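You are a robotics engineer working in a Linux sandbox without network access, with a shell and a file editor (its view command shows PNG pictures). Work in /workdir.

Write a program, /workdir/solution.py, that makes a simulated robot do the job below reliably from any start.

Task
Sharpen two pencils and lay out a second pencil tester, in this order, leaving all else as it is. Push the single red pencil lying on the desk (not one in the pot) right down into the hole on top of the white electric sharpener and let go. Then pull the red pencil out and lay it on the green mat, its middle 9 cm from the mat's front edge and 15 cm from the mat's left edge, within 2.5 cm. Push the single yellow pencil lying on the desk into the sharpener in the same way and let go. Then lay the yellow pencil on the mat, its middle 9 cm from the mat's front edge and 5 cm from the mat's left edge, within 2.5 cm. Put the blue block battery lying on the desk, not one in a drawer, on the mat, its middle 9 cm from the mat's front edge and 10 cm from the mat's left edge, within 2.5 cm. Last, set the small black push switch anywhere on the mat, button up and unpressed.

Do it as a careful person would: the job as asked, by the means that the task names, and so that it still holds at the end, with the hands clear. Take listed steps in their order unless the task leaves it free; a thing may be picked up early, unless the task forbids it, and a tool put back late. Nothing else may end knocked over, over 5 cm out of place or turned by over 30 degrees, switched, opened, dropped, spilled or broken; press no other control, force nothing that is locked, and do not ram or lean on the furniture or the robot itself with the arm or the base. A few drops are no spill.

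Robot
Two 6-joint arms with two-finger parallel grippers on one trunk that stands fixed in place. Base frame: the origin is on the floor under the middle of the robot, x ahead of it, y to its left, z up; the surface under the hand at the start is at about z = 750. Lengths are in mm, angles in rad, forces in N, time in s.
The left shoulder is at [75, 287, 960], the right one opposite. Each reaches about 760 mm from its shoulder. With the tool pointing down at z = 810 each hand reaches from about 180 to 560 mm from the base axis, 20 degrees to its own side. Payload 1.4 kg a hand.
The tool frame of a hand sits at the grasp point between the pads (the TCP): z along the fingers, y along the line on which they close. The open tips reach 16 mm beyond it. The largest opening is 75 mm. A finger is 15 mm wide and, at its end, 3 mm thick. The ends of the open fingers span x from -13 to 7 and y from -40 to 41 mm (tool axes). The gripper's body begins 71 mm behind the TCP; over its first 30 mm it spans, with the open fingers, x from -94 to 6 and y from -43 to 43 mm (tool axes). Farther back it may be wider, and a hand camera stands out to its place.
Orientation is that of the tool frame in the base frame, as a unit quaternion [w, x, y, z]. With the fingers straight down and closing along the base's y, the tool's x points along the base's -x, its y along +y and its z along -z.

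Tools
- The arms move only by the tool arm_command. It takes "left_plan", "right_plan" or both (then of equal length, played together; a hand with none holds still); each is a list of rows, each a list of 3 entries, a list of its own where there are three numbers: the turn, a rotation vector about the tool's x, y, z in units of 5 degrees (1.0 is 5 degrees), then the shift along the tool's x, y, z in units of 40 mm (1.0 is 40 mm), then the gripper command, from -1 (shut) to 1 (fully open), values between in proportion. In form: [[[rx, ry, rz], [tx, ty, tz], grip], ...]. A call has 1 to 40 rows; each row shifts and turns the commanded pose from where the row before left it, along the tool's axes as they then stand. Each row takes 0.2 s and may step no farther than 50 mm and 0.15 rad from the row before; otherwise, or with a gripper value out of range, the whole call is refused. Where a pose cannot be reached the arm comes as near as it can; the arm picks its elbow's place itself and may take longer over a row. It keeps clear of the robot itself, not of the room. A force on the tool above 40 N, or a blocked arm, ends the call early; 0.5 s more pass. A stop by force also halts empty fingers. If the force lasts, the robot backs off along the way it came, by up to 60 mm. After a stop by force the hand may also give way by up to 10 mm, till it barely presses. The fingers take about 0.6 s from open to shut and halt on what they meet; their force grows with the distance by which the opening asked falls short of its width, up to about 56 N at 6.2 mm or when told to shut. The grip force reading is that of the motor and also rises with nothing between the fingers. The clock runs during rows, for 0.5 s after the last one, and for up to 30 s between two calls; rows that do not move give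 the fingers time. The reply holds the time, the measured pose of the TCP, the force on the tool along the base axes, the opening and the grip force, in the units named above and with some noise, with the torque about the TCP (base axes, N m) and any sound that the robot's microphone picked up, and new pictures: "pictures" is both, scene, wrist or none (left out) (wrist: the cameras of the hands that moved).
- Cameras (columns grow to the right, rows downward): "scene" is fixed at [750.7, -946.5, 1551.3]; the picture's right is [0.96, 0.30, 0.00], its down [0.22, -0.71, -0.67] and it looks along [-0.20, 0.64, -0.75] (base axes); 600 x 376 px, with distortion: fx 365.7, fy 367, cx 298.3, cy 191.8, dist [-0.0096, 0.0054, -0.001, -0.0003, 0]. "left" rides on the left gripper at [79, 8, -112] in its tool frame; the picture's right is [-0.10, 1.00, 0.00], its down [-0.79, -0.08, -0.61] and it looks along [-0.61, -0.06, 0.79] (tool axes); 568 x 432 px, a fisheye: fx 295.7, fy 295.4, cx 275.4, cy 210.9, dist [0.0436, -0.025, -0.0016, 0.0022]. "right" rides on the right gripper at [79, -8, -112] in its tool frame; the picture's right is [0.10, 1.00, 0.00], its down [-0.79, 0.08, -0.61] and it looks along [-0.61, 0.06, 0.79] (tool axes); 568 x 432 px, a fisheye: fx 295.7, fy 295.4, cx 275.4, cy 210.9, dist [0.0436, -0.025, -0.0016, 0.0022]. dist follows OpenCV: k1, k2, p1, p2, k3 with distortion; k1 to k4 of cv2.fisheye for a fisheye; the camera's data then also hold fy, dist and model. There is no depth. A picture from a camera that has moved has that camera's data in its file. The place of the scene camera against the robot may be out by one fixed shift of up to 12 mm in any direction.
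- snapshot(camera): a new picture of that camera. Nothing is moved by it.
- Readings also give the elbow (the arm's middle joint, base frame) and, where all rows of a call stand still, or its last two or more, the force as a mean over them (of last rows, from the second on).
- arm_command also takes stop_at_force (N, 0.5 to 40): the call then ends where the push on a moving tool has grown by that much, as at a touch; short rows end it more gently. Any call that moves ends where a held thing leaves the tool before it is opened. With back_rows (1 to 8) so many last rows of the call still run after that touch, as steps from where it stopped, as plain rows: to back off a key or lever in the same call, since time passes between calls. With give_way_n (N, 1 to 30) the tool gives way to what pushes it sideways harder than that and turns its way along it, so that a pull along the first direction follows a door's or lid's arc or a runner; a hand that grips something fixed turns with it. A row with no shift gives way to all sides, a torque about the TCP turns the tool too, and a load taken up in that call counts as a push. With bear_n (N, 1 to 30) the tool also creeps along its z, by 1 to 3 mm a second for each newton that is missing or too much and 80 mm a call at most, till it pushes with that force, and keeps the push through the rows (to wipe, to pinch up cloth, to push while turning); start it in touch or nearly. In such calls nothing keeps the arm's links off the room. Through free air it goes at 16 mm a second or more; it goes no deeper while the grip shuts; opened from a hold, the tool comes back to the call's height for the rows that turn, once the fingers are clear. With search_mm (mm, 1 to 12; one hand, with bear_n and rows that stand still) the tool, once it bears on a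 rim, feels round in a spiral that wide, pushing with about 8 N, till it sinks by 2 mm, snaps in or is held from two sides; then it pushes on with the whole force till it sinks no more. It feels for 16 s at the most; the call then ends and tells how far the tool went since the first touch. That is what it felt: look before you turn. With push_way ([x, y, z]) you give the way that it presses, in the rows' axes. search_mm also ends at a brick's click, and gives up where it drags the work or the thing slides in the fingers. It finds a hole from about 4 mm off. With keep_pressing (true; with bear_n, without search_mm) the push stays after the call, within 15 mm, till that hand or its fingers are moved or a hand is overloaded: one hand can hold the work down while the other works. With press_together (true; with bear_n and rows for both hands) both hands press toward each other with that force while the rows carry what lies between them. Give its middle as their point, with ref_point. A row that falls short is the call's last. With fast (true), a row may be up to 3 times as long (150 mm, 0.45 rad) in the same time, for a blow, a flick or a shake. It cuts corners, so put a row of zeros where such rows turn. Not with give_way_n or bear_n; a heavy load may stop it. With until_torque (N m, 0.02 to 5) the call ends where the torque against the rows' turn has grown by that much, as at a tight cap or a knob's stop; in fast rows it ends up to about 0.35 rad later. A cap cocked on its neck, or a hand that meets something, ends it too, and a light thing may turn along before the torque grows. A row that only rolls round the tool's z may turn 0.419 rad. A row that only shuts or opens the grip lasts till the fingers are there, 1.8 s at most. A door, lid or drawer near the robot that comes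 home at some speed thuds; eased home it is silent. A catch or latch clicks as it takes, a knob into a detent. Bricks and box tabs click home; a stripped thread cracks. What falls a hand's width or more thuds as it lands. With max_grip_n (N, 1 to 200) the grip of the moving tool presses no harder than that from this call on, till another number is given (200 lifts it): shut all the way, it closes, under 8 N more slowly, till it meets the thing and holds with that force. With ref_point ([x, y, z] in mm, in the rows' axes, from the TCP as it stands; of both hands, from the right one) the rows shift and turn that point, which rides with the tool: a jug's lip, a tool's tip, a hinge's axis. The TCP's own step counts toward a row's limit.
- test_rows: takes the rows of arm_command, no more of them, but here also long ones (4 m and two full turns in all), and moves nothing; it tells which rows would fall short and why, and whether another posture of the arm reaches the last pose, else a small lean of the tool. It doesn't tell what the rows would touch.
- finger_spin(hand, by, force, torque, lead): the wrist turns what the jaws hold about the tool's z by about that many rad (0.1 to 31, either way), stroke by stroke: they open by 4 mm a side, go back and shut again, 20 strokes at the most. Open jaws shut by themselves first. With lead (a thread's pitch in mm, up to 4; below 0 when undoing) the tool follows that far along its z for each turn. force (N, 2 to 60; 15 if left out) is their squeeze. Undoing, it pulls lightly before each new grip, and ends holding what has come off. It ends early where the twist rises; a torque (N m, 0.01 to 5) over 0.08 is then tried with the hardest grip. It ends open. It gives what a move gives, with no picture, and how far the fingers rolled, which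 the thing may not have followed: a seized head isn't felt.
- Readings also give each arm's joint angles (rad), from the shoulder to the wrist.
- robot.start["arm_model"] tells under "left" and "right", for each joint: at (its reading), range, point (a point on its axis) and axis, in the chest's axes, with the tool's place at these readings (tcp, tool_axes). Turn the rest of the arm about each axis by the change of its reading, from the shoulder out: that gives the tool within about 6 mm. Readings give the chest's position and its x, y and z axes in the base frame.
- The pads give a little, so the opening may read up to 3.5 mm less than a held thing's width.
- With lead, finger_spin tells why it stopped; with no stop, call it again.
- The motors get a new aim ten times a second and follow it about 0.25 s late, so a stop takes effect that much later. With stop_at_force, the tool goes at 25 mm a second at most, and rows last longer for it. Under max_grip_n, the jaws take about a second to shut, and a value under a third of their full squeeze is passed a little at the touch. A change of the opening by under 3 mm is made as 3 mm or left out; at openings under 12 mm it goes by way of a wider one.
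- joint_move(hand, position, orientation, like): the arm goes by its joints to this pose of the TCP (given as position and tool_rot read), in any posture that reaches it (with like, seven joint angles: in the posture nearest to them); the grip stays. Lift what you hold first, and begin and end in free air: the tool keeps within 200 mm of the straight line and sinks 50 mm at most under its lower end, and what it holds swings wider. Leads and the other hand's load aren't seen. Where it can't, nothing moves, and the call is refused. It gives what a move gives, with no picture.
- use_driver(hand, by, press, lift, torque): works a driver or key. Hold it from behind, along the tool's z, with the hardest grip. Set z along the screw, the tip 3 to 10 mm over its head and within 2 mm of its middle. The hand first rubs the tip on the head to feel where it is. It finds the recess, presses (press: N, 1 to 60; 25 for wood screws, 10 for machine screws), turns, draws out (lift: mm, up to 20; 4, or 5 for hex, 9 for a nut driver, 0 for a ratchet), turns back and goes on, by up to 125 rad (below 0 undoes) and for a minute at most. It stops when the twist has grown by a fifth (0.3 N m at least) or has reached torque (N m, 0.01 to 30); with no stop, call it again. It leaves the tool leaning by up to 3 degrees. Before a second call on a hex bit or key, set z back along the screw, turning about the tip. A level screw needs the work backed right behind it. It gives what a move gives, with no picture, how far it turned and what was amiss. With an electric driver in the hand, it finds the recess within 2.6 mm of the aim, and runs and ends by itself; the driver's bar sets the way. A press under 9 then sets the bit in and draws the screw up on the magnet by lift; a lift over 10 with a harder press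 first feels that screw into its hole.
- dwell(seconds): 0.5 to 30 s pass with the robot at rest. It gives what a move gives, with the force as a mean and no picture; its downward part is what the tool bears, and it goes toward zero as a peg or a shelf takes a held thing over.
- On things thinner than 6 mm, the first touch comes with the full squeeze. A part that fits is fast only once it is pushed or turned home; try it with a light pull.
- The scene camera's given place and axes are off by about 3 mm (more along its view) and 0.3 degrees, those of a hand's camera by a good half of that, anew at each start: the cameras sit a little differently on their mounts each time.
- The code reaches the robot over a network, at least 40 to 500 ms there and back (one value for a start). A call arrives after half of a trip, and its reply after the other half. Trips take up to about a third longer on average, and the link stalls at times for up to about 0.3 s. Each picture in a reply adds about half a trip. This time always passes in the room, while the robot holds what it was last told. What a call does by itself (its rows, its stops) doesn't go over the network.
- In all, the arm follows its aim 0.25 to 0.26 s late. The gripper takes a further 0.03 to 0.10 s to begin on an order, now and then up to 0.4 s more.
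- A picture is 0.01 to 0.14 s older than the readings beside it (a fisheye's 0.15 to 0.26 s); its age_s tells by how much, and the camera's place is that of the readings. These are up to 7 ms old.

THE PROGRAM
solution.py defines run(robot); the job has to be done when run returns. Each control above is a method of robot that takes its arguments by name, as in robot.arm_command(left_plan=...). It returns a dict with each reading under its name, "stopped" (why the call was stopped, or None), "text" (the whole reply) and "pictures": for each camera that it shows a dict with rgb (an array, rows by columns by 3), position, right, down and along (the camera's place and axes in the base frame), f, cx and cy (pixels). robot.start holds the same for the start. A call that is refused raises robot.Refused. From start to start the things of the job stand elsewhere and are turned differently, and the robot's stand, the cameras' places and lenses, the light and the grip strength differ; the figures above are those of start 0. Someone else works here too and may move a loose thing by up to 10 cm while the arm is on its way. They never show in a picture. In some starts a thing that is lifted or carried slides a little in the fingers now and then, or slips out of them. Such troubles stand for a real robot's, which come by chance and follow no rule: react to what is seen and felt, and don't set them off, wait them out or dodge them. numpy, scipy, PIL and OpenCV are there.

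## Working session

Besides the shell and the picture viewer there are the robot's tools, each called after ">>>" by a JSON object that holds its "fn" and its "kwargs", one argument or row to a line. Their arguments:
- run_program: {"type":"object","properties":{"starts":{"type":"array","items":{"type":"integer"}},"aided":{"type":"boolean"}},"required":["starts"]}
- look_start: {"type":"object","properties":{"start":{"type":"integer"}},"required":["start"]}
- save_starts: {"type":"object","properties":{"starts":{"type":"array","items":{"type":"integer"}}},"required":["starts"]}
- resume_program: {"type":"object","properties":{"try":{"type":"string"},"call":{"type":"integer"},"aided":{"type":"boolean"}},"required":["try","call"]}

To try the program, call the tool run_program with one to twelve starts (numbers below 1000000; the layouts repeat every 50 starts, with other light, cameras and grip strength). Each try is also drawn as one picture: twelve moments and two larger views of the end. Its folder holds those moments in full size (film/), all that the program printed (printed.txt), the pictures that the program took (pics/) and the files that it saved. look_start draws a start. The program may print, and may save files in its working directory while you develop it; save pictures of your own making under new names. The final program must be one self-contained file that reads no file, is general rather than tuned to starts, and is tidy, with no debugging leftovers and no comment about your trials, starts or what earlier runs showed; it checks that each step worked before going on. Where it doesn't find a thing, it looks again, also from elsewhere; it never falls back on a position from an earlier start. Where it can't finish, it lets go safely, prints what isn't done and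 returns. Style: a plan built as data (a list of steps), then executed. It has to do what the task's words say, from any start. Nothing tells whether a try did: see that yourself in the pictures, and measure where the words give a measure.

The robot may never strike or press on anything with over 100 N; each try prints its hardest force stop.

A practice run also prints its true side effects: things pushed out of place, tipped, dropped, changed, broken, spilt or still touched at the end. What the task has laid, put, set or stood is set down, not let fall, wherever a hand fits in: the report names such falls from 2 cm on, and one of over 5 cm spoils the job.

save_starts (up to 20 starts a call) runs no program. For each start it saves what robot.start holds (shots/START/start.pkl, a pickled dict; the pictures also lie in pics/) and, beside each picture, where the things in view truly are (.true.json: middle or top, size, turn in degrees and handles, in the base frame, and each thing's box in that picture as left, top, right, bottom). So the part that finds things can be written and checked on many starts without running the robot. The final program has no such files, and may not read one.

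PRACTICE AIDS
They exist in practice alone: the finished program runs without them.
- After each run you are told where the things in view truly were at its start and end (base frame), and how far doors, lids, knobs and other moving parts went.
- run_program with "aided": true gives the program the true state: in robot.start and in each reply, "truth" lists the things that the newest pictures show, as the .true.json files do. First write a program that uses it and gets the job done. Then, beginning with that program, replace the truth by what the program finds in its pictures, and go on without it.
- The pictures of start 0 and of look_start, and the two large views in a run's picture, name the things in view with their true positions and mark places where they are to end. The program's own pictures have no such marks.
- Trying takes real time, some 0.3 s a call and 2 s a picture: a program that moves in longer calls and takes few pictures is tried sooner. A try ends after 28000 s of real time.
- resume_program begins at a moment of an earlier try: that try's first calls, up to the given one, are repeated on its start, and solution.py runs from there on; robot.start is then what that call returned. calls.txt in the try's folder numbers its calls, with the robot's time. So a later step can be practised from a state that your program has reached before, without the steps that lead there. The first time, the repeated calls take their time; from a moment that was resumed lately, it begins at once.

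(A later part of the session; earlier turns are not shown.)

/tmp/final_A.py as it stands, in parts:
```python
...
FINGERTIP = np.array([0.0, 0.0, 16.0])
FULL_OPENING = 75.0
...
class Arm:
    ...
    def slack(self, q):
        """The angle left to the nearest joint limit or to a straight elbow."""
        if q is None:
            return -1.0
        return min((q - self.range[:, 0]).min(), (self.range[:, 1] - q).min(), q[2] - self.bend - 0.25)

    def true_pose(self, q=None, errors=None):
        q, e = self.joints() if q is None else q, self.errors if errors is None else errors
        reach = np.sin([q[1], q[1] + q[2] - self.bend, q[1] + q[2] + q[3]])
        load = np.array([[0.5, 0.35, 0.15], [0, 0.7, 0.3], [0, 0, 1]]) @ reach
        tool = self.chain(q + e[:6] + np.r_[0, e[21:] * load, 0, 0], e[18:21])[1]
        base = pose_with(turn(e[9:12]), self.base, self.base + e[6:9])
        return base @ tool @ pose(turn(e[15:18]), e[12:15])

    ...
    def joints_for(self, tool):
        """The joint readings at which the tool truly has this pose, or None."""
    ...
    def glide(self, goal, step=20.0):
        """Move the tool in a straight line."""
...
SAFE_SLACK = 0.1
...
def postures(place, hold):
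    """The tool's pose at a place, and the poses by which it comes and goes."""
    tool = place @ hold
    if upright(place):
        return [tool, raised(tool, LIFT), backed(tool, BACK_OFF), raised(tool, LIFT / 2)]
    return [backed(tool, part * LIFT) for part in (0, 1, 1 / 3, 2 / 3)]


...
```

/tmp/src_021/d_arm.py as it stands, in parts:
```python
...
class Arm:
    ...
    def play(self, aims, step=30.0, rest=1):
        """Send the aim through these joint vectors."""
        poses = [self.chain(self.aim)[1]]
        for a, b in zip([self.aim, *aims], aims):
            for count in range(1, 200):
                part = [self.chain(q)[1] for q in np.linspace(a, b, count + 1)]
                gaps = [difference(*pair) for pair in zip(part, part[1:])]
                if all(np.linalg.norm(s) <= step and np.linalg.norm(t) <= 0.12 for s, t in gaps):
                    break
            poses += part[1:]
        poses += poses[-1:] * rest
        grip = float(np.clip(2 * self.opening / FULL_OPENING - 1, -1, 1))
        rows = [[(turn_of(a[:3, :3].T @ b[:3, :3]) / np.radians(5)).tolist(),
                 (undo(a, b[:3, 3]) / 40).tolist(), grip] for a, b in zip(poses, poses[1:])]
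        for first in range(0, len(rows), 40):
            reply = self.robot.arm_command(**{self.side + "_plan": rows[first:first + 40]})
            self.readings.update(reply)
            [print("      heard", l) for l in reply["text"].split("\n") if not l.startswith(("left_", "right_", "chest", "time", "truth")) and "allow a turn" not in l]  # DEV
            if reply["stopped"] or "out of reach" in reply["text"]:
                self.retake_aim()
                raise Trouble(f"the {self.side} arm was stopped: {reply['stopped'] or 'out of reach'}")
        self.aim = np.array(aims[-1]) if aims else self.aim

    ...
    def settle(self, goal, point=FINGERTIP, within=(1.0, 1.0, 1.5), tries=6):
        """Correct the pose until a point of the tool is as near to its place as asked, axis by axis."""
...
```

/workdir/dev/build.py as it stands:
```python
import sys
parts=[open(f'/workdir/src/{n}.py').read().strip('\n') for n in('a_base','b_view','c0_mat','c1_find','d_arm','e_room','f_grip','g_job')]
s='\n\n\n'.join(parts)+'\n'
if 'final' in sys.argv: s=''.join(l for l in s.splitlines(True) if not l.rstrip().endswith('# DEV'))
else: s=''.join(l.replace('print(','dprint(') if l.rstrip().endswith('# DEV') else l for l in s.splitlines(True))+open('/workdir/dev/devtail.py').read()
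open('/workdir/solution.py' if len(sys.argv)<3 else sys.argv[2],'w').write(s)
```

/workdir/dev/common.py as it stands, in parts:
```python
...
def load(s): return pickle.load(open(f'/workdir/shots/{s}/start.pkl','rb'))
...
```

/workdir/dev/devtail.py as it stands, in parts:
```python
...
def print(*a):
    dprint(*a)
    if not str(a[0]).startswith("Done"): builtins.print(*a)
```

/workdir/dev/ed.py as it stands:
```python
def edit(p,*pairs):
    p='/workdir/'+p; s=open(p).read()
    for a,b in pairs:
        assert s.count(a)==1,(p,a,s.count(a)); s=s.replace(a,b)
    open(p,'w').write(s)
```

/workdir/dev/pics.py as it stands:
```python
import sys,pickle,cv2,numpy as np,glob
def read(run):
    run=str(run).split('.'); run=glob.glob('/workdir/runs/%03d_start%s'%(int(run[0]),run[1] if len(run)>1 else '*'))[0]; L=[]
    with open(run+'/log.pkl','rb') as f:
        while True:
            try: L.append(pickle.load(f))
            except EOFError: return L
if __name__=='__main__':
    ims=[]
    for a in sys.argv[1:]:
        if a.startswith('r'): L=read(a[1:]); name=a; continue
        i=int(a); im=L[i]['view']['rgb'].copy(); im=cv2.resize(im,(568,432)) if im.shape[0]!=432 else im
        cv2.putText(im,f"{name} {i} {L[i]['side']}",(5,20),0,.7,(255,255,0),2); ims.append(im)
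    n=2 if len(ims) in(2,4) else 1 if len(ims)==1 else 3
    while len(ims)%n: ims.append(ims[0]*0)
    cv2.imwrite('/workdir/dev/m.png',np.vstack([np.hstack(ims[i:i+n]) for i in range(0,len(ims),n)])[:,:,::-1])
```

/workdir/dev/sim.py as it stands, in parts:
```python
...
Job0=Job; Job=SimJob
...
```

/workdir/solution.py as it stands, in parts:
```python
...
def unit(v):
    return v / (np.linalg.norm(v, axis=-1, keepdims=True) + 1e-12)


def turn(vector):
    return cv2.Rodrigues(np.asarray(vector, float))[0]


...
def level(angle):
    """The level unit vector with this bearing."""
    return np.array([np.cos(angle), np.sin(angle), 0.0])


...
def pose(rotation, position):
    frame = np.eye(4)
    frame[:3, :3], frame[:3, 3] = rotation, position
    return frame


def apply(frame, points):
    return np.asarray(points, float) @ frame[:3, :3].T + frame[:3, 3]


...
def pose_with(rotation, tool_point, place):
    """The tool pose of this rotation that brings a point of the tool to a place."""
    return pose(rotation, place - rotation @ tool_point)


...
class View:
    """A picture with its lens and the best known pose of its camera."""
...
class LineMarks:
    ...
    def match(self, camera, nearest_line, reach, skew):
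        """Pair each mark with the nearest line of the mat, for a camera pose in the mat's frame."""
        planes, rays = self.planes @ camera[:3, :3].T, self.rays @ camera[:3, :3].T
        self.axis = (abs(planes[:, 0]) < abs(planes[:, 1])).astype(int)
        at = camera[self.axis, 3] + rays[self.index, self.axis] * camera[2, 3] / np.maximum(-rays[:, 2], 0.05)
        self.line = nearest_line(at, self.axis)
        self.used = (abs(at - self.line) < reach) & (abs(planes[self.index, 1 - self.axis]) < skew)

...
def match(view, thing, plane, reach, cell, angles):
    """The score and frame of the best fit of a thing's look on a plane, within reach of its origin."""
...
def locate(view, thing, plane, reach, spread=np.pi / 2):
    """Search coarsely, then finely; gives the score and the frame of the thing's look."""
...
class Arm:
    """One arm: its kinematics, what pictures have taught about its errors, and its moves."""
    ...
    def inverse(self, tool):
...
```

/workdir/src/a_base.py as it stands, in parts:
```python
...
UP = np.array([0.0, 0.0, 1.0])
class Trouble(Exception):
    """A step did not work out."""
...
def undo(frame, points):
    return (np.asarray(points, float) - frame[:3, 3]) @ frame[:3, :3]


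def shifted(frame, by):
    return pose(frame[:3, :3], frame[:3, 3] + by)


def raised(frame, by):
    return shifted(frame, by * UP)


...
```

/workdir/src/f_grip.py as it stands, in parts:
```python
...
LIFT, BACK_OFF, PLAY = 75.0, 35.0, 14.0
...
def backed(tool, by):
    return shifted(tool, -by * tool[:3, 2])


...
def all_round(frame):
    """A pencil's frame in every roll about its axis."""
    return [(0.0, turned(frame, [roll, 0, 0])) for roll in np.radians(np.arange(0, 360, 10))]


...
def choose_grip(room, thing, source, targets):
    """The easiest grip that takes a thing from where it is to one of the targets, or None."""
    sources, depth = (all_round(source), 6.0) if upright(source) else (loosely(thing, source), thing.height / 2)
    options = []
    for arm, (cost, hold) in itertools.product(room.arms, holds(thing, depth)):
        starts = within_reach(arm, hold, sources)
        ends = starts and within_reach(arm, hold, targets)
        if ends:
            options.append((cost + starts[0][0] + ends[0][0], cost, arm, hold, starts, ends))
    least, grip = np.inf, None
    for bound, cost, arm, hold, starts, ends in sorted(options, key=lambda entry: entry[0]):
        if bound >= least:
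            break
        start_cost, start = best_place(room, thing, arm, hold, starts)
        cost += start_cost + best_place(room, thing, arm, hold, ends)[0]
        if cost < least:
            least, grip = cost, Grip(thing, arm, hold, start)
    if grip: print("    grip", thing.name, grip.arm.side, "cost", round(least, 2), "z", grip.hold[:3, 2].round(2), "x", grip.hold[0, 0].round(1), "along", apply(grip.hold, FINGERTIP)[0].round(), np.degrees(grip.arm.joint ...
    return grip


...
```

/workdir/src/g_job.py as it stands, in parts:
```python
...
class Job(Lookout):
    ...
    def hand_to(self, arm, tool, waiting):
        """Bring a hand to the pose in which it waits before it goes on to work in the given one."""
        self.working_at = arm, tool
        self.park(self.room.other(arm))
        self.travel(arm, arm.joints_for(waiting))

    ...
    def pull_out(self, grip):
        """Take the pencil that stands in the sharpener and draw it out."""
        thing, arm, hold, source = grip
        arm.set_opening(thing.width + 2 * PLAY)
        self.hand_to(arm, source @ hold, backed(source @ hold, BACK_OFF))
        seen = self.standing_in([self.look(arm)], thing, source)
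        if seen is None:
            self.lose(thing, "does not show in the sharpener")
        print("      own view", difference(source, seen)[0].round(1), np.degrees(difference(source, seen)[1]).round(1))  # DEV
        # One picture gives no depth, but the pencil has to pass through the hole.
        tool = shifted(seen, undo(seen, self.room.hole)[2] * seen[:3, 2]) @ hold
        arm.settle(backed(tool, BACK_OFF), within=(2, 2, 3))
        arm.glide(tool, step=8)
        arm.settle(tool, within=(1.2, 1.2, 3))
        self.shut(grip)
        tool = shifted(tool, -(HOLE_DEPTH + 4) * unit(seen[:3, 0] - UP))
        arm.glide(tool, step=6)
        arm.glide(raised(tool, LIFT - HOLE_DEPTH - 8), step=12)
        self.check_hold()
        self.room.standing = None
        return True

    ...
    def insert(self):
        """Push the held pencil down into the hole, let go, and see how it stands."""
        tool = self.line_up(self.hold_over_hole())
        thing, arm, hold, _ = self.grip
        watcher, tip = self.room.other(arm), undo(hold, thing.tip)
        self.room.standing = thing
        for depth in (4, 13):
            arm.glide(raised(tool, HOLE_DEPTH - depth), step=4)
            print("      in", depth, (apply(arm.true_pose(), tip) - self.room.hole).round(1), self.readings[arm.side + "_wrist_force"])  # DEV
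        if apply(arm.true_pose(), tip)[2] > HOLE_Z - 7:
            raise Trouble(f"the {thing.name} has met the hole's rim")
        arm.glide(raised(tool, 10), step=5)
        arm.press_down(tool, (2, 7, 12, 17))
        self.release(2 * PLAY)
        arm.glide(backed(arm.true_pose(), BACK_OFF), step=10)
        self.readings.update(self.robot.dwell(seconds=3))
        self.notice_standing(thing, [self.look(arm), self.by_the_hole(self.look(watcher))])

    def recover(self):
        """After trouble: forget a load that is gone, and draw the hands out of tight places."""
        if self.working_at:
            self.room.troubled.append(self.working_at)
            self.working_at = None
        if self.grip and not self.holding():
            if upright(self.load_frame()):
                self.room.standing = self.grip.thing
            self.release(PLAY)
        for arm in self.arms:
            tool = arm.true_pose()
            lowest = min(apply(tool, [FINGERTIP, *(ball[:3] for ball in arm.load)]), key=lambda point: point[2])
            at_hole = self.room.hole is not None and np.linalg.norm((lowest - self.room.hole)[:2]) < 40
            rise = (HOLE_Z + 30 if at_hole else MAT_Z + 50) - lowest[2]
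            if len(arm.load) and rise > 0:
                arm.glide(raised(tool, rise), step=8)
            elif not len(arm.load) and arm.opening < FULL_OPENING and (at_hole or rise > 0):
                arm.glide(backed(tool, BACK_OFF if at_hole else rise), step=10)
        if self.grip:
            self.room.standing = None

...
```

```bash
cd /workdir && cp /tmp/final_A.py /tmp/final_A_keep.py; grep -v "notice\|ring " runs/028_start3609/dev.txt | cut -c1-200 | sed -n 1,125p
```

```text
      look 0 left 0 [-4.1  8.   3.2] [0.3 0.2 1.6] [1.  1.  1.1]
      look 1 right 0 no fit
      look 2 right 8 [ -8.   10.8 -11.3] [-1.9 -3.6  1.9] [0.3 0.5 0.5]
      look 3 right 10 [ 2.7  0.3 -0.2] [-0.1  0.  -0.1] [0.3 0.5 0.5]
      look 4 left 21 [-0.3 -1.9  2.1] [-0.   0.8 -0. ] [0.5 0.3 0.6]
      look 5 left 23 [ 0.6 -1.6  0.6] [0.2 0.4 0.2] [0.2 0.3 0.4]
      look 6 left 29 [ 1.1  1.9 -0.2] [ 0.  -0.4  0.3] [0.2 0.4 0.3]
Trouble: the hands' cameras saw too little of the mat
      where ['attempt:1548', 'survey:1026'] [[43.0, 29.0, 122.0, 54.0, 129.0, -55.0], [-10.0, -7.0, 105.0, 83.0, 90.0, -9.0]]
      look 7 right 41 [ 0.2  0.1 -0.3] [ 0.1 -0.1  0.1] [0.2 0.4 0.4]
      look 8 right 48 [ 4.8 -1.2 -0.6] [-0.4  0.6  0.2] [0.4 0.9 1. ]
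      look 9 left 58 [-0.2 -0.6 -0.1] [ 0.2  0.  -0.2] [0.3 0.3 0.5]
Done: look over the desk
    grip red pencil left cost 2.44 z [ 0.28  0.   -0.96] x -1.0 along -11.0 [ 23.  16. 142.  15. 104.  66.]
      look 10 left 64 [1.2 1.7 0.5] [-0.2  0.1  0.1] [0.8 1.  0.7]
      look 11 left 68 [0.2 1.4 1.3] [-0.2  0.1 -0.3] [1.4 1.4 0.8]
      press 3 [-4.2 -0.8  2.4] [-5.3, 1.0, 13.8]
      press 6 [-3.4 -0.5  1.9] [-7.0, 0.0, 21.1]
      shut 6.4 60.2
      look 12 left 81 [ 1.5  2.4 -2.3] [-0.6  0.5 -0.6] [0.6 0.5 0.8]
      look 13 right 92 [-1.3 -0.5 -1.8] [-0.6  0.8  0.1] [2.8 3.2 2.3]
      look 14 right 100 [-1.2 -1.2 -1.1] [-0.1 -0.   0.2] [1.2 1.6 1.8]
      sight 0.8 [-1.   6.5  0. ]
      sight 0.81 [-0.5  4.5  0. ]
      sight 0.79 [-1. -0.  0.]
      sight 0.83 [ 1. -0. -0.]
      in hand [ 6.2  1.6 -0.3] [0.1 0.5 0. ]
      look 15 right 104 [-0.5 -0.1 -0.4] [-0.1 -0.1  0.1] [1.2 1.7 1.8]
      sight 0.83 [ 1.5 -0.5 -0. ]
      sight 0.82 [0. 0. 0.]
      near [-0.7 -0.8  9.2] [-1.4 -1.   8. ]
      in 4 [ 0.1  0.5 -4.9] [-1.0, 0.4, 2.1]
      in 13 [ -0.4  -2.  -12.9] [0.4, -2.3, 2.2]
      press 2 [-0.4  0.1  0.9] [1.0, -1.6, 5.0]
      press 7 [-0.3  1.   0.3] [0.6, -3.5, 7.0]
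      look 16 left 119 [ 0.2 -1.1 -1.2] [-0.1 -0.2 -0.3] [0.6 0.6 0.8]
      look 17 right 119 [-1.  -0.7 -0.5] [-0.1 -0.1  0.2] [1.2 1.6 1.8]
      sight 0.9 [ 6.5  5.  -0. ]
      sight 0.93 [ 3.5 -2.4 -0. ]
      sight 0.87 [ 2. -0. -0.]
      sight 0.93 [-1.  0.  0.]
      standing (array([ -1. ,  -4.3, -37.6]), array([ 0.06,  0.  , -1.  ]), array([31.6,  4.3,  3.1]))
Done: push the red pencil into the sharpener
    grip red pencil left cost 2.08 z [ 0.41  0.   -0.91] x -0.9 along -11.0 [-84.  31. 127.  51.  25.  55.]
      look 18 left 132 [-1.3  0.7  0.3] [0.1 0.  0.1] [0.6 0.5 0.8]
      sight 0.86 [ 2.  1. -0.]
      sight 0.85 [ 0.5 -0.  -0. ]
      standing (array([ -2. ,  -3.6, -38. ]), array([ 0.06,  0.02, -1.  ]), array([31.3, -5.5, -2.6]))
      own view [-1.4 -0.5 -0. ] [ 1.  -0.3  0.1]
      shut 6.4 59.7
      look 19 left 148 [-0.2 -1.1 -2.3] [0.1 0.  0.1] [0.1 0.1 0.1]
      press 3 [ 1.7 -0.9  2.6] [-3.9, -1.9, 3.2]
      press 6 [ 2.5 -1.   2.1] [-5.4, -0.9, 7.2]
      look 20 left 159 [ 0.2 -0.3 -1.5] [0.  0.  0.1] [0.1 0.2 0.1]
Done: lay the red pencil on the mat
    grip yellow pencil left cost 4.39 z [ 0.28  0.   -0.96] x 1.0 along -5.0 [-12.  28. 132.  33.  81.  30.]
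      look 21 left 167 [ 0.7 -1.1 -0.1] [ 0.3 -0.3 -0.1] [0.4 0.4 0.6]
      look 22 left 170 [ 1.2  1.1 -0.2] [ 0.2 -0.4  0.1] [0.7 0.7 0.8]
      press 3 [0.7 2.1 2.2] [-0.6, 4.3, 10.7]
      press 6 [1.4 1.9 1.6] [-0.5, 6.5, 16.5]
      shut 6.0 59.7
      look 23 left 182 no fit
      look 24 right 192 [-1.5 -0.3  0. ] [-0.1  0.2 -0.1] [2.7 3.  1.8]
      sight 0.81 [ 5.5  5.  -0. ]
      sight 0.62 [ 3.5 -0.5  0. ]
      sight 0.81 [ 5.5  5.  -0. ]
      sight 0.66 [-2.  -0.5 -0. ]
      sight 0.82 [ 1.  0. -0.]
      in hand [ 5.   0.7 -3.8] [-0.5 -0.1  0. ]
      look 25 right 200 [-1.5 -0.2 -0.6] [-0.   0.2  0. ] [2.7 3.  1.8]
      sight 0.83 [ 1.5 -0.5 -0. ]
      sight 0.83 [0. 0. 0.]
      near [ 0.7  0.9 11.4] [ 0.4  0.3 10.2]
      in 4 [-0.2 -1.  -4.2] [-0.8, 0.1, 1.6]
      in 13 [  0.5  -2.4 -13.3] [-0.1, -0.6, 2.8]
      press 2 [ 1.5 -0.8  0.9] [-1.4, -0.6, 5.7]
      press 7 [ 2.8 -0.9  0.2] [-1.6, -2.2, 7.5]
      look 26 left 215 [-0.1 -2.7 -2.1] [-0.2  0.  -0.2] [2.  2.6 1.9]
      look 27 right 215 [-1.2 -0.1 -0.2] [-0.1  0.2  0.1] [2.7 3.  1.8]
      sight 0.69 [-2.5  3.9 -0. ]
      sight 0.92 [ 3.  -0.5 -0. ]
      sight 0.69 [-1.  -0.5 -0. ]
      sight 0.94 [ 2. -0. -0.]
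      standing (array([  1.4,   0.2, -36.8]), array([ 0.01,  0.04, -1.  ]), array([38.2,  1.4, -0.9]))
Done: push the yellow pencil into the sharpener
    grip yellow pencil left cost 1.8 z [ 0.41  0.   -0.91] x -0.9 along -5.0 [-83.  27. 130.  45.  27.  60.]
      look 28 left 235 [-1.2  0.6  0.4] [ 0. -0. -0.] [0.7 0.6 0.8]
      sight 0.85 [ 2.  2. -0.]
      sight 0.85 [ 0.5 -0.  -0. ]
      standing (array([ -0.5,  -1.9, -38.1]), array([ 0.01,  0.04, -1.  ]), array([37. , -3.4,  0.3]))
      own view [-1.7 -1.6  0. ] [-0.4  0.1  0. ]
      shut 6.4 60.1
      look 29 left 250 [-0.2 -0.5 -0.1] [-0.1 -0.1  0. ] [0.1 0.2 0.2]
      heard stops so far: 1, the hardest at 40 N
      heard stopped in row 5 (left hand): the force on the tool passed its limit at 40 N (the readings are from after the stop); the commanded pose is now the measured one
retaken [ 0.04 -0.01 -0.02  0.15 -0.04 -0.09]
Trouble: the left arm was stopped: stopped in row 5 (left hand): the force on the tool passed its limit at 40 N (the readings are from after the stop); the commanded pose is now the measured one
      where ['attempt:1548', 'lay:1528', 'put_down:1391', 'press_down:661', 'glide:646', 'follow:636', 'play:604'] [[-8.0, 30.0, 117.0, 12.0, 103.0, 33.0], [-10.0, -7.0, 104.0, 83.0, 90.0, -10.0]]
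      heard stops so far: 1, the hardest at 40 N
      heard stops so far: 1, the hardest at 40 N
      heard stops so far: 1, the hardest at 40 N
      look 30 left 261 [ 0.  -1.5 -0.3] [ 0.2  0.1 -0.1] [0.2 0.2 0.2]
    grip yellow pencil left cost 0.02 z [ 0.  0. -1.] x -1.0 along -5.0 [-14.  47.  89.  44.  89.  33.]
      heard stops so far: 1, the hardest at 40 N
      heard stops so far: 1, the hardest at 40 N
      look 31 left 268 [0.3 0.6 0.6] [-0.1 -0.1  0.2] [0.2 0.2 0.1]
      heard stops so far: 1, the hardest at 40 N
      look 32 left 271 [0.2 0.  0.2] [-0.   0.1  0.3] [0.1 0.1 0.1]
      heard stops so far: 1, the hardest at 40 N
      heard stops so far: 1, the hardest at 40 N
      heard stops so far: 1, the hardest at 40 N
      press 3 [1.5 0.7 2.5] [-0.4, 0.0, 4.5]
      heard stops so far: 1, the hardest at 40 N
      press 6 [1.8 0.4 2.1] [1.6, 1.9, 5.4]
      heard stops so far: 1, the hardest at 40 N
      heard stops so far: 1, the hardest at 40 N
      shut 6.4 60.0
      heard stops so far: 1, the hardest at 40 N
      heard stops so far: 1, the hardest at 40 N
      look 33 left 282 [-0.2 -1.2 -0.3] [-0.   0.1 -0.2] [0.2 0.2 0.1]
      heard stops so far: 1, the hardest at 40 N
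      heard stops so far: 1, the hardest at 40 N
      press 3 [-1.9 -1.   2. ] [-4.7, -2.0, 4.3]
      heard stops so far: 1, the hardest at 40 N
      press 6 [-1.4 -0.6  1.6] [-1.8, -1.2, 8.3]
```

```bash
cd /workdir && grep -n "notice" runs/028_start3609/dev.txt | sed -n '/yellow/p' | tail -8 | cut -c1-120; awk '$2>228 && $2<265' runs/028_start3609/calls.txt; python3 - <<'E'
import sys; sys.path.insert(0,'dev')
import pics,numpy as np
np.set_printoptions(suppress=True,precision=2)
L=pics.read('28.3609')
for i in (28,29,30):
    e=L[i]; print(i,np.degrees(e['q']).round(), e['tool'][:3].round(2).tolist())
    for t in e['truth']:
        if t['name'] in('blunt pencil','electric pencil sharpener'): print('   ',t)
E
python3 dev/pics.py r28.3609 28 29 30
```

```text
88:      notice yellow pencil 0.95 [-106.5   22.5    0.5] 45 -0.12
137:      notice yellow pencil 0.93 [ 80.  -55.4   3.5] 49 0.2
142:      notice yellow pencil 0.94 [ 79.  -55.9   3.5] 49 0.19
148:      notice yellow pencil 0.93 [ 79.5 -55.9   3.5] 49 0.17
172:      notice yellow pencil 0.93 [ 79.5 -49.    3.5] 45 0.22
180:      notice yellow pencil -0.04 [  21.  -171.5    0.5] 8 0.01
223:      notice yellow pencil 0.0 [-370.7  -23.8    0.5] 48 0.0
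255:      notice yellow pencil 0.94 [ 78.5 -50.1   3.5] 45 0.27
106 228.6 s arm_command
107 235.0 s arm_command
108 235.1 s snapshot
109 237.5 s arm_command
110 239.4 s arm_command
111 240.8 s arm_command
112 243.1 s arm_command
113 244.5 s arm_command
114 249.7 s arm_command
115 249.8 s snapshot
116 252.1 s arm_command
117 253.2 s arm_command
118 254.6 s arm_command
119 255.4 s joint_move
120 257.1 s arm_command
121 258.7 s arm_command
122 261.3 s arm_command
123 261.4 s snapshot
28 [-90.  29. 124.  61.  30.  48.] [[0.37, -0.34, 0.87, 221.77], [-0.18, -0.94, -0.29, 526.9], [0.91, -0.04, -0.41, 911.27]]
    {'name': 'blunt pencil', 'centre': [519.0, 299.0, 756.0], 'size': [138.0, 8.0, 7.0], 'yaw': 44.0, 'tilt': 60, 'foot_top_z': [751.0, 762.0]}
    {'name': 'blunt pencil', 'centre': [261.0, 500.0, 885.0], 'size': [150.0, 8.0, 7.0], 'yaw': 71.0, 'tilt': 91, 'foot_top_z': [810.0, 960.0]}
    {'name': 'electric pencil sharpener', 'centre': [262.0, 502.0, 798.0], 'size': [76.0, 80.0, 97.0], 'yaw': -45.0, 'tilt': 0, 'foot_top_z': [750.0, 847.0]}
29 [ -5.  18. 118.  25. 105.  36.] [[-0.64, -0.71, 0.29, 414.49], [-0.65, 0.7, 0.29, 355.92], [-0.41, -0.0, -0.91, 840.44]]
    {'name': 'blunt pencil', 'centre': [519.0, 299.0, 756.0], 'size': [138.0, 8.0, 7.0], 'yaw': 44.0, 'tilt': 60, 'foot_top_z': [751.0, 762.0]}
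    {'name': 'blunt pencil', 'centre': [424.0, 352.0, 827.0], 'size': [150.0, 8.0, 7.0], 'yaw': 45.0, 'tilt': 12, 'foot_top_z': [817.0, 837.0]}
    {'name': 'electric pencil sharpener', 'centre': [259.0, 502.0, 798.0], 'size': [76.0, 80.0, 97.0], 'yaw': -42.0, 'tilt': 0, 'foot_top_z': [750.0, 847.0]}
30 [-23.  21. 107.  38.  79.  49.] [[-0.3, -0.91, 0.28, 426.07], [-0.95, 0.29, -0.09, 395.46], [-0.0, -0.3, -0.96, 871.43]]
    {'name': 'blunt pencil', 'centre': [519.0, 299.0, 756.0], 'size': [138.0, 8.0, 7.0], 'yaw': 44.0, 'tilt': 60, 'foot_top_z': [751.0, 762.0]}
    {'name': 'blunt pencil', 'centre': [448.0, 369.0, 756.0], 'size': [150.0, 8.0, 7.0], 'yaw': 49.0, 'tilt': 0, 'foot_top_z': [753.0, 760.0]}
    {'name': 'electric pencil sharpener', 'centre': [259.0, 502.0, 798.0], 'size': [76.0, 80.0, 97.0], 'yaw': -42.0, 'tilt': 0, 'foot_top_z': [750.0, 847.0]}
```

View /workdir/dev/m.png

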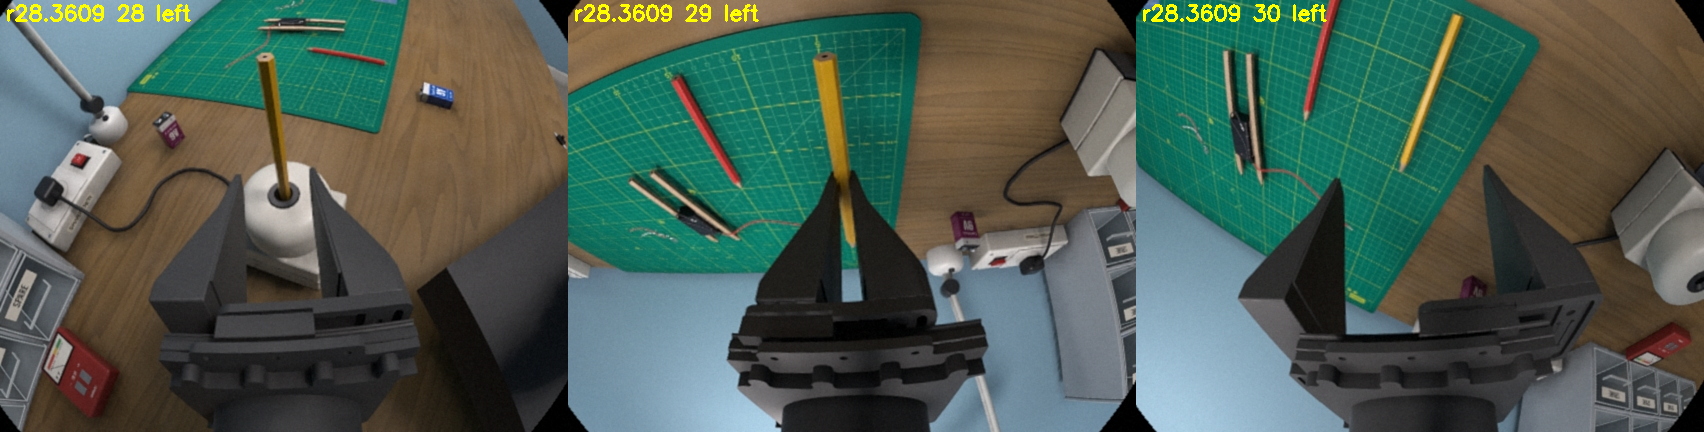

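```bash
cd /workdir && cat > dev/t30.py <<'E'
import sys,glob,pickle,numpy as np,os,re
sys.path.insert(0,'/workdir'); sys.path.insert(0,'/workdir/dev')
import solution as S, pics
np.set_printoptions(suppress=True,precision=1,linewidth=200)
os.chdir('/tmp')
rows=[]
for run in sorted(glob.glob('/workdir/runs/0*')):
    n=int(os.path.basename(run)[:3])
    if n<17 or n in(20,21,27) or not os.path.exists(run+'/dev.txt'): continue
    L=pics.read(f"{n}.{run.split('start')[1]}")
    lines=open(run+'/dev.txt').read().split('\n')
    mat=L[-1]['mat']
    tm=[t for e in L for t in (e['truth'] or []) if t['name']=='craft mat']
    if not tm: continue
    tm=tm[0]; T=S.pose_with(S.turn(S.UP*np.radians(tm['yaw']+90)),np.array([225,-300,0]),np.r_[tm['centre'][:2],753])
    conv=mat@np.linalg.inv(T)
    last=None
    for k,l in enumerate(lines):
        m=re.match(r'\s+look (\d+)',l)
        if m: last=int(m.group(1))
        if 'own view' in l and last+1<len(L):
            a,b=L[last],L[last+1]
            if b['side']!=a['side'] or b['tool'][2,2]>-0.5: continue
            tip=S.apply(b['tool'],S.FINGERTIP)
            c=[t for t in b['truth'] if t['name']=='blunt pencil' and t['centre'][2]>780]
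            if not c: continue
            c=c[0]; cen=S.apply(conv,c['centre'])
            axis=S.level(np.radians(c['yaw'])); z=b['tool'][:3,2]; z=S.unit(z-(z@axis)*axis)
            depth=(tip-cen)@z
            st=[float(x) for x in re.findall(r'-?\d+\.\d*',lines[k-1])]
            v=S.View.__new__(S.View); v.__dict__.update(a['view'])
            th=[t for e in L[:last+1] for t in e['truth'] if t['name']=='sharpener hole'][-1]
            hole=S.apply(conv,[*th['top'][:2],847])
            # room.hole from the last two watch rings
            rings=[[float(x) for x in re.findall(r'-?\d+\.\d*',x)] for x in lines[:k] if x.strip().startswith('ring')]
            sc,fr=S.locate(v,S.HOLE,S.pose(np.eye(3),hole),14)
            d=S.unit(a['tool'][:3,2]*[1,1,0])
            room=S.apply(mat,rings[-1][1:])
            rows.append((n,depth,sc,(fr[:3,3]-room)@d,st[-1],(room-hole)@d,c['foot_top_z'][1]-c['foot_top_z'][0]))
            print(os.path.basename(run),a['side'],'fit' if a['fit'] else 'no ',np.array(rows[-1][1:]).round(2).tolist())
pickle.dump(rows,open('/workdir/dev/pull.pkl','wb'))
E
python3 dev/t30.py | tail -42
```

```text
018_start15 left fit [4.42, 0.77, -1.23, -2.2, 1.15, 9.0]
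018_start15 left fit [7.16, 0.79, 0.55, 4.6, -0.74, 15.0]
018_start16 left fit [0.1, 0.82, -3.17, -3.7, 0.71, 10.0]
018_start16 left fit [5.18, 0.81, -0.49, 1.3, 0.0, 11.0]
018_start17 right no  [4.22, 0.1, 1.1, -0.1, -2.1, 8.0]
018_start17 right no  [-1.44, 0.1, 5.25, -1.9, -1.79, 14.0]
018_start18 left fit [4.5, 0.78, -1.81, -3.4, 0.82, 8.0]
018_start18 left fit [5.26, 0.77, -0.79, 0.2, 0.3, 9.0]
018_start7 right no  [7.66, 0.1, 13.54, -1.1, 0.25, 13.0]
018_start7 left fit [9.97, 0.75, -1.73, 3.7, 0.73, 12.0]
019_start19 left fit [2.33, 0.76, -1.19, -1.8, 0.03, 10.0]
019_start19 left fit [5.97, 0.75, -1.67, 0.3, 0.09, 12.0]
019_start20 left fit [1.31, 0.8, -0.51, -1.6, -0.09, 13.0]
019_start20 left fit [0.92, 0.77, 3.03, -1.6, -3.62, 12.0]
019_start21 left fit [4.27, 0.74, -0.1, -1.2, -0.39, 10.0]
019_start21 left fit [5.03, 0.76, -0.24, -1.4, 0.24, 13.0]
019_start22 right no  [6.95, 0.1, 9.92, -1.0, 1.18, 13.0]
019_start22 left fit [4.94, 0.82, -0.2, 1.0, 0.2, 10.0]
019_start23 right no  [6.11, 0.1, 14.22, 0.2, -0.2, 10.0]
019_start23 left fit [3.44, 0.82, -2.27, -1.0, 0.79, 10.0]
019_start24 left fit [4.94, 0.78, -0.11, -1.0, -0.38, 9.0]
019_start24 left fit [4.7, 0.76, -0.08, -1.0, -1.39, 10.0]
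019_start26 left fit [3.54, 0.83, -2.37, -3.6, 1.2, 9.0]
019_start26 left fit [6.09, 0.79, -0.55, -0.5, -0.63, 10.0]
019_start27 left fit [5.43, 0.8, -0.43, -0.9, -0.16, 11.0]
019_start27 left fit [5.81, 0.8, -0.51, 1.6, -0.01, 7.0]
019_start28 left fit [4.15, 0.81, -0.2, -1.7, 0.2, 10.0]
019_start28 left fit [6.5, 0.83, 0.35, 1.3, 0.14, 12.0]
019_start29 left fit [2.64, 0.81, 0.04, -0.9, -0.04, 10.0]
019_start29 left fit [4.15, 0.8, 0.14, 0.8, -0.73, 10.0]
025_start17 right no  [4.46, 0.1, -1.3, -4.6, -1.44, 11.0]
025_start30 left fit [2.63, 0.82, 2.95, 3.5, -1.97, 17.0]
025_start44 left fit [5.16, 0.82, -0.82, -0.2, -0.26, 14.0]
025_start44 left fit [4.42, 0.83, -0.19, -1.0, -2.82, 11.0]
025_start6 left fit [4.54, 0.82, 0.66, -1.1, -0.25, 10.0]
026_start12 right no  [5.44, 0.13, 12.21, 0.1, -0.21, 11.0]
026_start32 right no  [5.68, 0.1, 8.7, -1.3, 0.79, 11.0]
026_start8 left fit [5.03, 0.82, -0.52, -5.1, -0.56, 10.0]
028_start3609 left fit [6.58, 0.74, -1.92, -2.6, 0.5, 9.0]
028_start3609 left fit [1.15, 0.74, -1.16, 0.3, -0.42, 20.0]
028_start4012 right no  [7.09, 0.1, 8.0, -1.8, 1.15, 13.0]
028_start4012 left fit [3.87, 0.84, -0.4, 1.4, 0.4, 11.0]
```

```bash
cd /workdir && grep "grip \|in hand" runs/028_start4012/dev.txt | cut -c1-170; python3 - <<'E'
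import sys,pickle,glob,json; sys.path.insert(0,'dev')
import pics,numpy as np
L=pics.read('28.4012')
for i in range(9,18): print(i,L[i]['side'],np.degrees(L[i]['q']).round(),L[i]['tool'][:3,3].round())
s=pickle.load(open(glob.glob('shots/*/start.pkl')[0],'rb'))
print(np.degrees(np.array(s['arm_model']['left']['range'])[[0,1,3,4,5,6]]).round().tolist())
import solution as S
class R: start=s
arm=S.Arm(R,'left',dict(s))
for f in sorted(glob.glob('runs/027_start4012/pics/*_left.json'))[4:12]:
    j=json.load(open(f)); P=S.pose(np.array([j['right'],j['down'],j['along']]).T,j['position'])
    q=arm.inverse(P@np.linalg.inv(arm.mount)); print(f[-13:],None if q is None else np.degrees(q).round())
E
```

```text
    grip red pencil left cost 3.03 z [ 0.28  0.   -0.96] x -1.0 along -11.0 [ 59.  53.  76.  42. 103.  53.]
      in hand [-0.9 -2.2 -0.7] [ 1.4 -0.6 -0. ]
    grip red pencil right cost 5.64 z [-0.  0. -1.] x 1.0 along -11.0 [ 33.  52.  97. -56.  45.   1.]
    grip yellow pencil right cost 0.67 z [-0.  0. -1.] x 1.0 along -20.0 [37. 54. 76. 50. 92. 38.]
      in hand [-2.4  1.  -4.2] [-0. -0.  0.]
    grip yellow pencil left cost 2.67 z [ 0.53  0.   -0.85] x -0.8 along -37.0 [ 3. 38. 89. 45. 36. 90.]
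    grip block battery right cost 0.56 z [ 0.28  0.   -0.96] x -1.0 along 0.0 [ 27.  30. 120.  16. 100.  31.]
    grip push switch right cost 0.28 z [ 0.14  0.   -0.99] x -1.0 along 0.0 [ 16.  27. 125.  21.  89. -19.]
    grip push switch right cost 0.28 z [ 0.14  0.   -0.99] x -1.0 along 0.0 [ 31.  30. 119.  23.  91.  -6.]
9 left [ 61.  44.  74.  53. 103.  55.] [283. -93. 839.]
10 left [ 59.  50.  76.  44. 103.  53.] [301. -91. 783.]
11 left [-1. 44. 84. 55. 16. 82.] [480. 145. 965.]
12 right [ 63.  35.  98.  -4. 123. -77.] [409. 114. 915.]
13 right [  68.   64.   49.   56.  148. -101.] [405. 141. 908.]
14 right [  68.   64.   49.   56.  148. -101.] [405. 142. 908.]
15 left [-5. 58. 78. 66. 14. 64.] [482. 180. 906.]
16 right [  68.   64.   49.   56.  148. -101.] [405. 142. 908.]
17 right [ 30.  48. 104. -60.  42.   1.] [475.  88. 895.]
[[-148.0, 173.0], [-88.0, 118.0], [2.0, 175.0], [-88.0, 88.0], [2.0, 178.0], [-118.0, 118.0]]
026_left.json [57. 50. 63. 62. 96. 52.]
028_left.json [56. 55. 67. 52. 96. 51.]
040_left.json [-0. 47. 85. 52.  7. 81.]
061_left.json [ -4.  30. 102.  23.  39.  40.]
064_left.json [ 10.  -0. 147. -22.  81.  91.]
104_left.json [ -4.  29. 102.  23.  39.  39.]
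106_left.json [ 10.  -0. 147. -23.  81.  92.]
112_left.json [ 10.  -0. 147. -23.  81.  92.]
```

```bash
cd /workdir && python3 - <<'E'
import sys; sys.path.insert(0,'/workdir/dev')
from ed import edit
edit('src/f_grip.py',("(all_round(source), 6.0)","(all_round(source), 8.0)"))
edit('src/g_job.py',
("""        self.working_at = arm, tool
""","""        self.working_at = arm, tool
        print("      slack", round(arm.slack(arm.joints_for(tool)), 2), round(arm.slack(arm.joints_for(waiting)), 2), "upright" if tool[2, 2] > -0.6 else "")  # DEV
"""),
("""        arm.glide(backed(arm.true_pose(), BACK_OFF), step=10)
        self.readings""","""        self.back_away(arm)
        self.readings"""),
("""    def recover(self):
""","""    def back_away(self, arm):
        \"\"\"Draw the open fingers back from a standing pencil, swinging round it where the wrist needs that.\"\"\"
        tool = arm.true_pose()
        ends = [backed(pose_with(turn(UP * swing) @ tool[:3, :3], FINGERTIP, apply(tool, FINGERTIP)), BACK_OFF)
                for swing in (0, 0.2, -0.2)]
        arm.glide(max(ends, key=lambda end: min(arm.slack(arm.joints_for(end)), SAFE_SLACK)), step=10)

    def recover(self):
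"""),
("""            if len(arm.load) and rise > 0:
                arm.glide(raised(tool, rise), step=8)
            elif not len(arm.load) and arm.opening < FULL_OPENING and (at_hole or rise > 0):
                arm.glide(backed(tool, BACK_OFF if at_hole else rise), step=10)
""","""            if len(arm.load):
                if rise > 0:
                    arm.glide(raised(tool, rise), step=8)
            elif arm.opening < FULL_OPENING and at_hole:
                self.back_away(arm)
            elif arm.opening < FULL_OPENING and rise > 0:
                arm.glide(backed(tool, rise), step=10)
"""))
E
python3 dev/build.py; cat dev/sim.py | cut -c1-220
```

```text
# whole job with ideal moves and perception, plus moves and drops: sim.py SEED P_MOVE P_DROP [starts]
import sys,time,os,traceback,io,contextlib; sys.path.insert(0,'/workdir/dev')
import common, multiprocessing as mp
os.system('python3 /workdir/dev/build.py final /tmp/sim%d.py'%os.getpid()); exec(open('/tmp/sim%d.py'%os.getpid()).read())
cv2.setNumThreads(1); np.set_printoptions(suppress=True,linewidth=250,precision=1)
seed=int(sys.argv[1]); PM=float(sys.argv[2]); PD=float(sys.argv[3]); W={}
def true_of(name):
    h=W['held']
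    return h[1].true_pose()@h[2] if h and h[0]==name else W[name]
def visible(view,p):
    px=view.project(p); return 20<px[0]<548 and 15<px[1]<(400 if abs(px[0]-284)>170 else 290) and np.linalg.norm(p-view.pose[:3,3])<480
def locate(view,thing,plane,reach,spread=0):
    if thing is HOLE: f=pose(plane[:3,:3],W['hole'])
    else:
        f=true_of(thing.name)
        if f[2,3]>775: return .1,plane
        f=raised(shifted(f,-thing.pencil*CONE/2*f[:3,0]),thing.level-thing.height/2)
    return (1.,f) if abs(undo(plane,f[:3,3])[:2]).max()<reach and visible(view,f[:3,3]) else (.1,plane)
def cone_evidence(view,thing,frame): return .3
def triangulate(views,thing,expected,sides=2):
    f=true_of(thing.name)
    if np.linalg.norm(f[:3,3]-expected[:3,3])>40 or len(views)<sides: return None
    return frame_along(f[:3,0],expected[:3,2],f[:3,3])
def shades(view,grid,cell):
    m=undo(W['M'],grid); bare=box_distance(m[...,:2],[105,-270],[290,-205])>0
    for t in LOOSE: c=np.array([t.length,t.width])/2; bare&=box_distance(undo(true_of(t.name),grid)[...,:2],-c,c)>0
    return dict(bare=bare*1.)
def flat(t,p,yaw):
    x,y,_=undo(W['M'],p); return pose(turn(UP*yaw),[p[0],p[1],(753 if 0<x<450 and -600<y<0 else 750)+t.height/2])
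def free(t,f):
    pts=apply(f,np.linspace(-t.tip,t.tip,15))
    if np.linalg.norm(pts[:,:2]-W['hole'][:2],axis=1).min()<55 or f[0,3]<(160 if t is SWITCH else 200) or pts[:,0].min()<(140 if t is SWITCH else 170): return False
    return all(box_distance(undo(true_of(o.name),pts),-np.array([o.length,o.width,o.height])/2,np.array([o.length,o.width,o.height])/2).min()>t.width/2+1 for o in LOOSE if o is not t)
def scatter(t,f,far,twist,rng):
    for k in range(400):
        g=flat(t,f[:3,3]+level(rng.random()*6.3)*far*rng.random()*(1+k/50),bearing(f[:3,0])+rng.normal()*twist)
        if free(t,g): return g
class SimArm(Arm):
    def joints(s): return s.aim if hasattr(s,'aim') else Arm.joints(s)
    def width(s):
        h=W.get('held'); return h[3] if h and h[1] is s else getattr(s,'opening',75)
    def play(s,aims,step=0,rest=0):
        h=W['held']; rng=W['rng']; W['n']+=1
        if aims: s.aim=np.array(aims[-1])
        if h and h[1] is s:
            t=[t for t in LOOSE if t.name==h[0]][0]; f=true_of(h[0]); drop=f[2,3]>800 and W['drops'] and rng.random()<.04
            if s.opening>h[3] or drop:
                W['held']=None
                if upright(f) and np.linalg.norm((apply(f,t.tip)-W['hole'])[:2])<4 and apply(f,t.tip)[2]<845: W[h[0]]=frame_along(-UP,level(0),W['hole']+(t.length/2-37)*UP); W['sharp'].append(h[0][0])
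                elif f[2,3]>775: W[h[0]]=scatter(t,f,50,2 if upright(f) else .3,rng); W['ev'].append('drop %s %s'%(h[0][:3],undo(W['M'],W[h[0]][:3,3])[:2].round())); W['drops']-=1
                else: W[h[0]]=flat(t,f[:3,3],bearing(f[:3,0]))
        elif s.opening==0 and not aims:
            for t in LOOSE:
                c=np.array([t.length,t.width,t.height])/2
                if box_distance(undo(W[t.name],apply(s.true_pose(),[0,0,12])),-c,c)<4+3*(t is SWITCH): W['held']=(t.name,s,np.linalg.inv(s.true_pose())@W[t.name],t.width-.5)
        elif aims and W['moves']:
            for t in LOOSE:
                d=np.linalg.norm(apply(s.true_pose(),FINGERTIP)-W[t.name][:3,3])
                if s.opening<70 and 40<d<100 and W[t.name][2,3]<775 and rng.random()<.3 and undo(W['M'],W[t.name][:3,3])[0]<0:
                    W[t.name]=scatter(t,W[t.name],100,.25,rng); W['moves']-=1; W['ev'].append('move %s %s'%(t.name[:3],W[t.name][:2,3].round())); break
    def follow(s,path,step=0): s.play(path)
    def press_down(s,goal,overshoots=()): s.glide(goal); return 0
Arm0=Arm
class R:
    class Refused(Exception): pass
    def dwell(s,seconds): return {}
class SimJob(Job):
    def __init__(s,r):
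        Job0.__init__(s,r); s.arms=[SimArm(r,a.side,s.readings) for a in s.arms]; rng=W['rng']
        for a in s.arms:
            a.errors[3:6]=rng.normal(size=3)*.04; q0=a.joints()
            a.errors[:3]=least_squares(lambda x:(a.true_pose(q0,np.r_[x,a.errors[3:]])-a.chain(q0)[1])[:3,3],np.zeros(3)).x; a.errors[6:9]=rng.normal(size=3)*4
    def find_the_mat(s): s.room=Room(W['M'],s.arms)
    def look(s,arm,picture=None):
        v=View.__new__(View); v.__dict__.update(W['v'].__dict__); v.pose=arm.true_pose()@arm.mount; arm.sightings.append(0); W['looks']+=1; return v
Job0=Job; Job=SimJob
def one(s):
    rng=np.random.default_rng(seed*100+s); r=R(); r.start=common.load(s); T=common.truth(s); a=np.radians(T['mat']['yaw']+90)
    W.clear(); W.update(rng=rng,held=None,n=0,looks=0,ev=[],sharp=[],moves=int(rng.random()<PM),drops=int(rng.random()<PD),v=View(r.start['pictures']['left']),hole=np.r_[T['hole']['top'][:2],847.],
        M=pose(turn(UP*a),np.r_[T['mat']['centre'][:2],753]-225*level(a)+300*level(a+np.pi/2)))
    for k,t in dict(red=RED,yellow=YELLOW,battery=BATTERY,switch=SWITCH).items(): W[t.name]=flat(t,np.array(T[k]['centre']),np.radians(T[k]['yaw']+90*(k=='battery')))
    out=io.StringIO(); t0=time.time()
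    with contextlib.redirect_stdout(out):
        try: run(r)
        except Exception: print('CRASH',traceback.format_exc()[-600:].replace('\n',' / '))
    at={t:undo(W['M'],true_of(t.name)[:3,3]) for t in LOOSE}
    ok=all(np.hypot(at[t][0]-90,at[t][1]+y)<20 for t,y in((RED,150),(BATTERY,100),(YELLOW,50))) and at[SWITCH][0]>0 and at[SWITCH][1]<0 and set(W['sharp'])=={'r','y'} and not W['held']
    tr=[l.replace('Trouble: the ','') for l in out.getvalue().split('\n') if l and not l.startswith('Done')]
    return ok,s,'%s %d looks %d %.0fs %s | %s'%('ok' if ok else 'FAIL',s,W['looks'],time.time()-t0,W['ev'],'; '.join('%dx %s'%(tr.count(l),l[:400 if l.startswith('CRASH') else 70]) for l in dict.fromkeys(tr))),len(tr)
if __name__=='__main__':
    S=list(map(int,sys.argv[4:])) or range(50); n=0
    with mp.Pool(2) as p:
        for ok,s,txt,k in p.imap(one,S):
            n+=ok
            if not ok or k>(PM>0)+(PD>0) or len(S)<8: print(txt,flush=True)
    print(n,'of',len(S))
```

```bash
cd /workdir && python3 - <<'E'
import sys; sys.path.insert(0,'/workdir/dev')
from ed import edit
edit('dev/sim.py',
("    def find_the_mat(s):","""    def hand_to(s,arm,tool,waiting):
        W.setdefault('slack',[]).append(min(arm.slack(arm.joints_for(t)) for t in (tool,waiting,backed(tool,35)))); Job0.hand_to(s,arm,tool,waiting)
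    def find_the_mat(s):"""),
("for l in dict.fromkeys(tr))),len(tr)","for l in dict.fromkeys(tr))),len(tr),W.get('slack',[1])"),
("        for ok,s,txt,k in p.imap(one,S):\n","        A=[]\n        for ok,s,txt,k,sl in p.imap(one,S):\n            A.append((s,round(min(sl),2),len(sl)))\n"),
("    print(n,'of',len(S))","    print(n,'of',len(S)); print(' '.join('%d:%.2f/%d'%a for a in sorted(A,key=lambda a:a[1])))"))
E
time python3 dev/sim.py 7 0 0
```

```text
50 of 50
28:0.09/12 1:0.10/12 5:0.10/12 16:0.10/13 32:0.11/12 38:0.11/12 8:0.12/12 44:0.12/12 48:0.12/12 4:0.13/12 13:0.13/12 30:0.13/12 31:0.13/12 37:0.13/12 9:0.15/12 21:0.15/12 36:0.15/12 17:0.18/12 11:0.19/12 23:0.19/12 0:0.20/12 42:0.21/12 47:0.21/12 19:0.22/12 3:0.23/12 7:0.23/15 12:0.23/12 24:0.23/12 39:0.23/12 2:0.24/12 6:0.24/12 15:0.24/12 49:0.24/12 18:0.25/12 26:0.25/12 33:0.25/12 43:0.25/14 25:0.26/13 27:0.26/12 35:0.26/13 41:0.26/12 45:0.27/12 20:0.28/12 10:0.29/12 14:0.30/13 22:0.30/12 40:0.30/13 34:0.31/12 29:0.33/12 46:0.40/12
real	7m34.200s
user	14m49.641s
sys	0m1.572s
```

```bash
cd /workdir && python3 - <<'E'
import sys; sys.path.insert(0,'/workdir/dev')
from ed import edit
edit('src/g_job.py',
("""        arm.settle(backed(tool, BACK_OFF), within=(2, 2, 3))
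""","""        if min(arm.slack(arm.joints_for(way)) for way in postures(source, np.linalg.inv(source) @ tool)) < 0.02:
            raise Trouble(f"the {thing.name} cannot be drawn out from this side")
        arm.settle(backed(tool, BACK_OFF), within=(2, 2, 3))
"""))
edit('src/g_job.py',
("""        tool = shifted(seen, undo(seen, self.room.hole)[2] * seen[:3, 2]) @ hold
        if min(arm.slack(arm.joints_for(way)) for way in postures(source, np.linalg.inv(source) @ tool)) < 0.02:
""","""        seen = shifted(seen, undo(seen, self.room.hole)[2] * seen[:3, 2])
        tool = seen @ hold
        if min(arm.slack(arm.joints_for(way)) for way in postures(seen, hold)) < 0.02:
"""))
edit('src/d_arm.py',("""if not l.startswith(("left_", "right_",""","""if not l.startswith(("stops so", "left_", "right_","""))
E
python3 dev/build.py; sed -i 's/if n<17 or n in(20,21,27)/if n<int(sys.argv[1]) or n in(20,21,27)/' dev/t30.py
```

```text
(no output)
```

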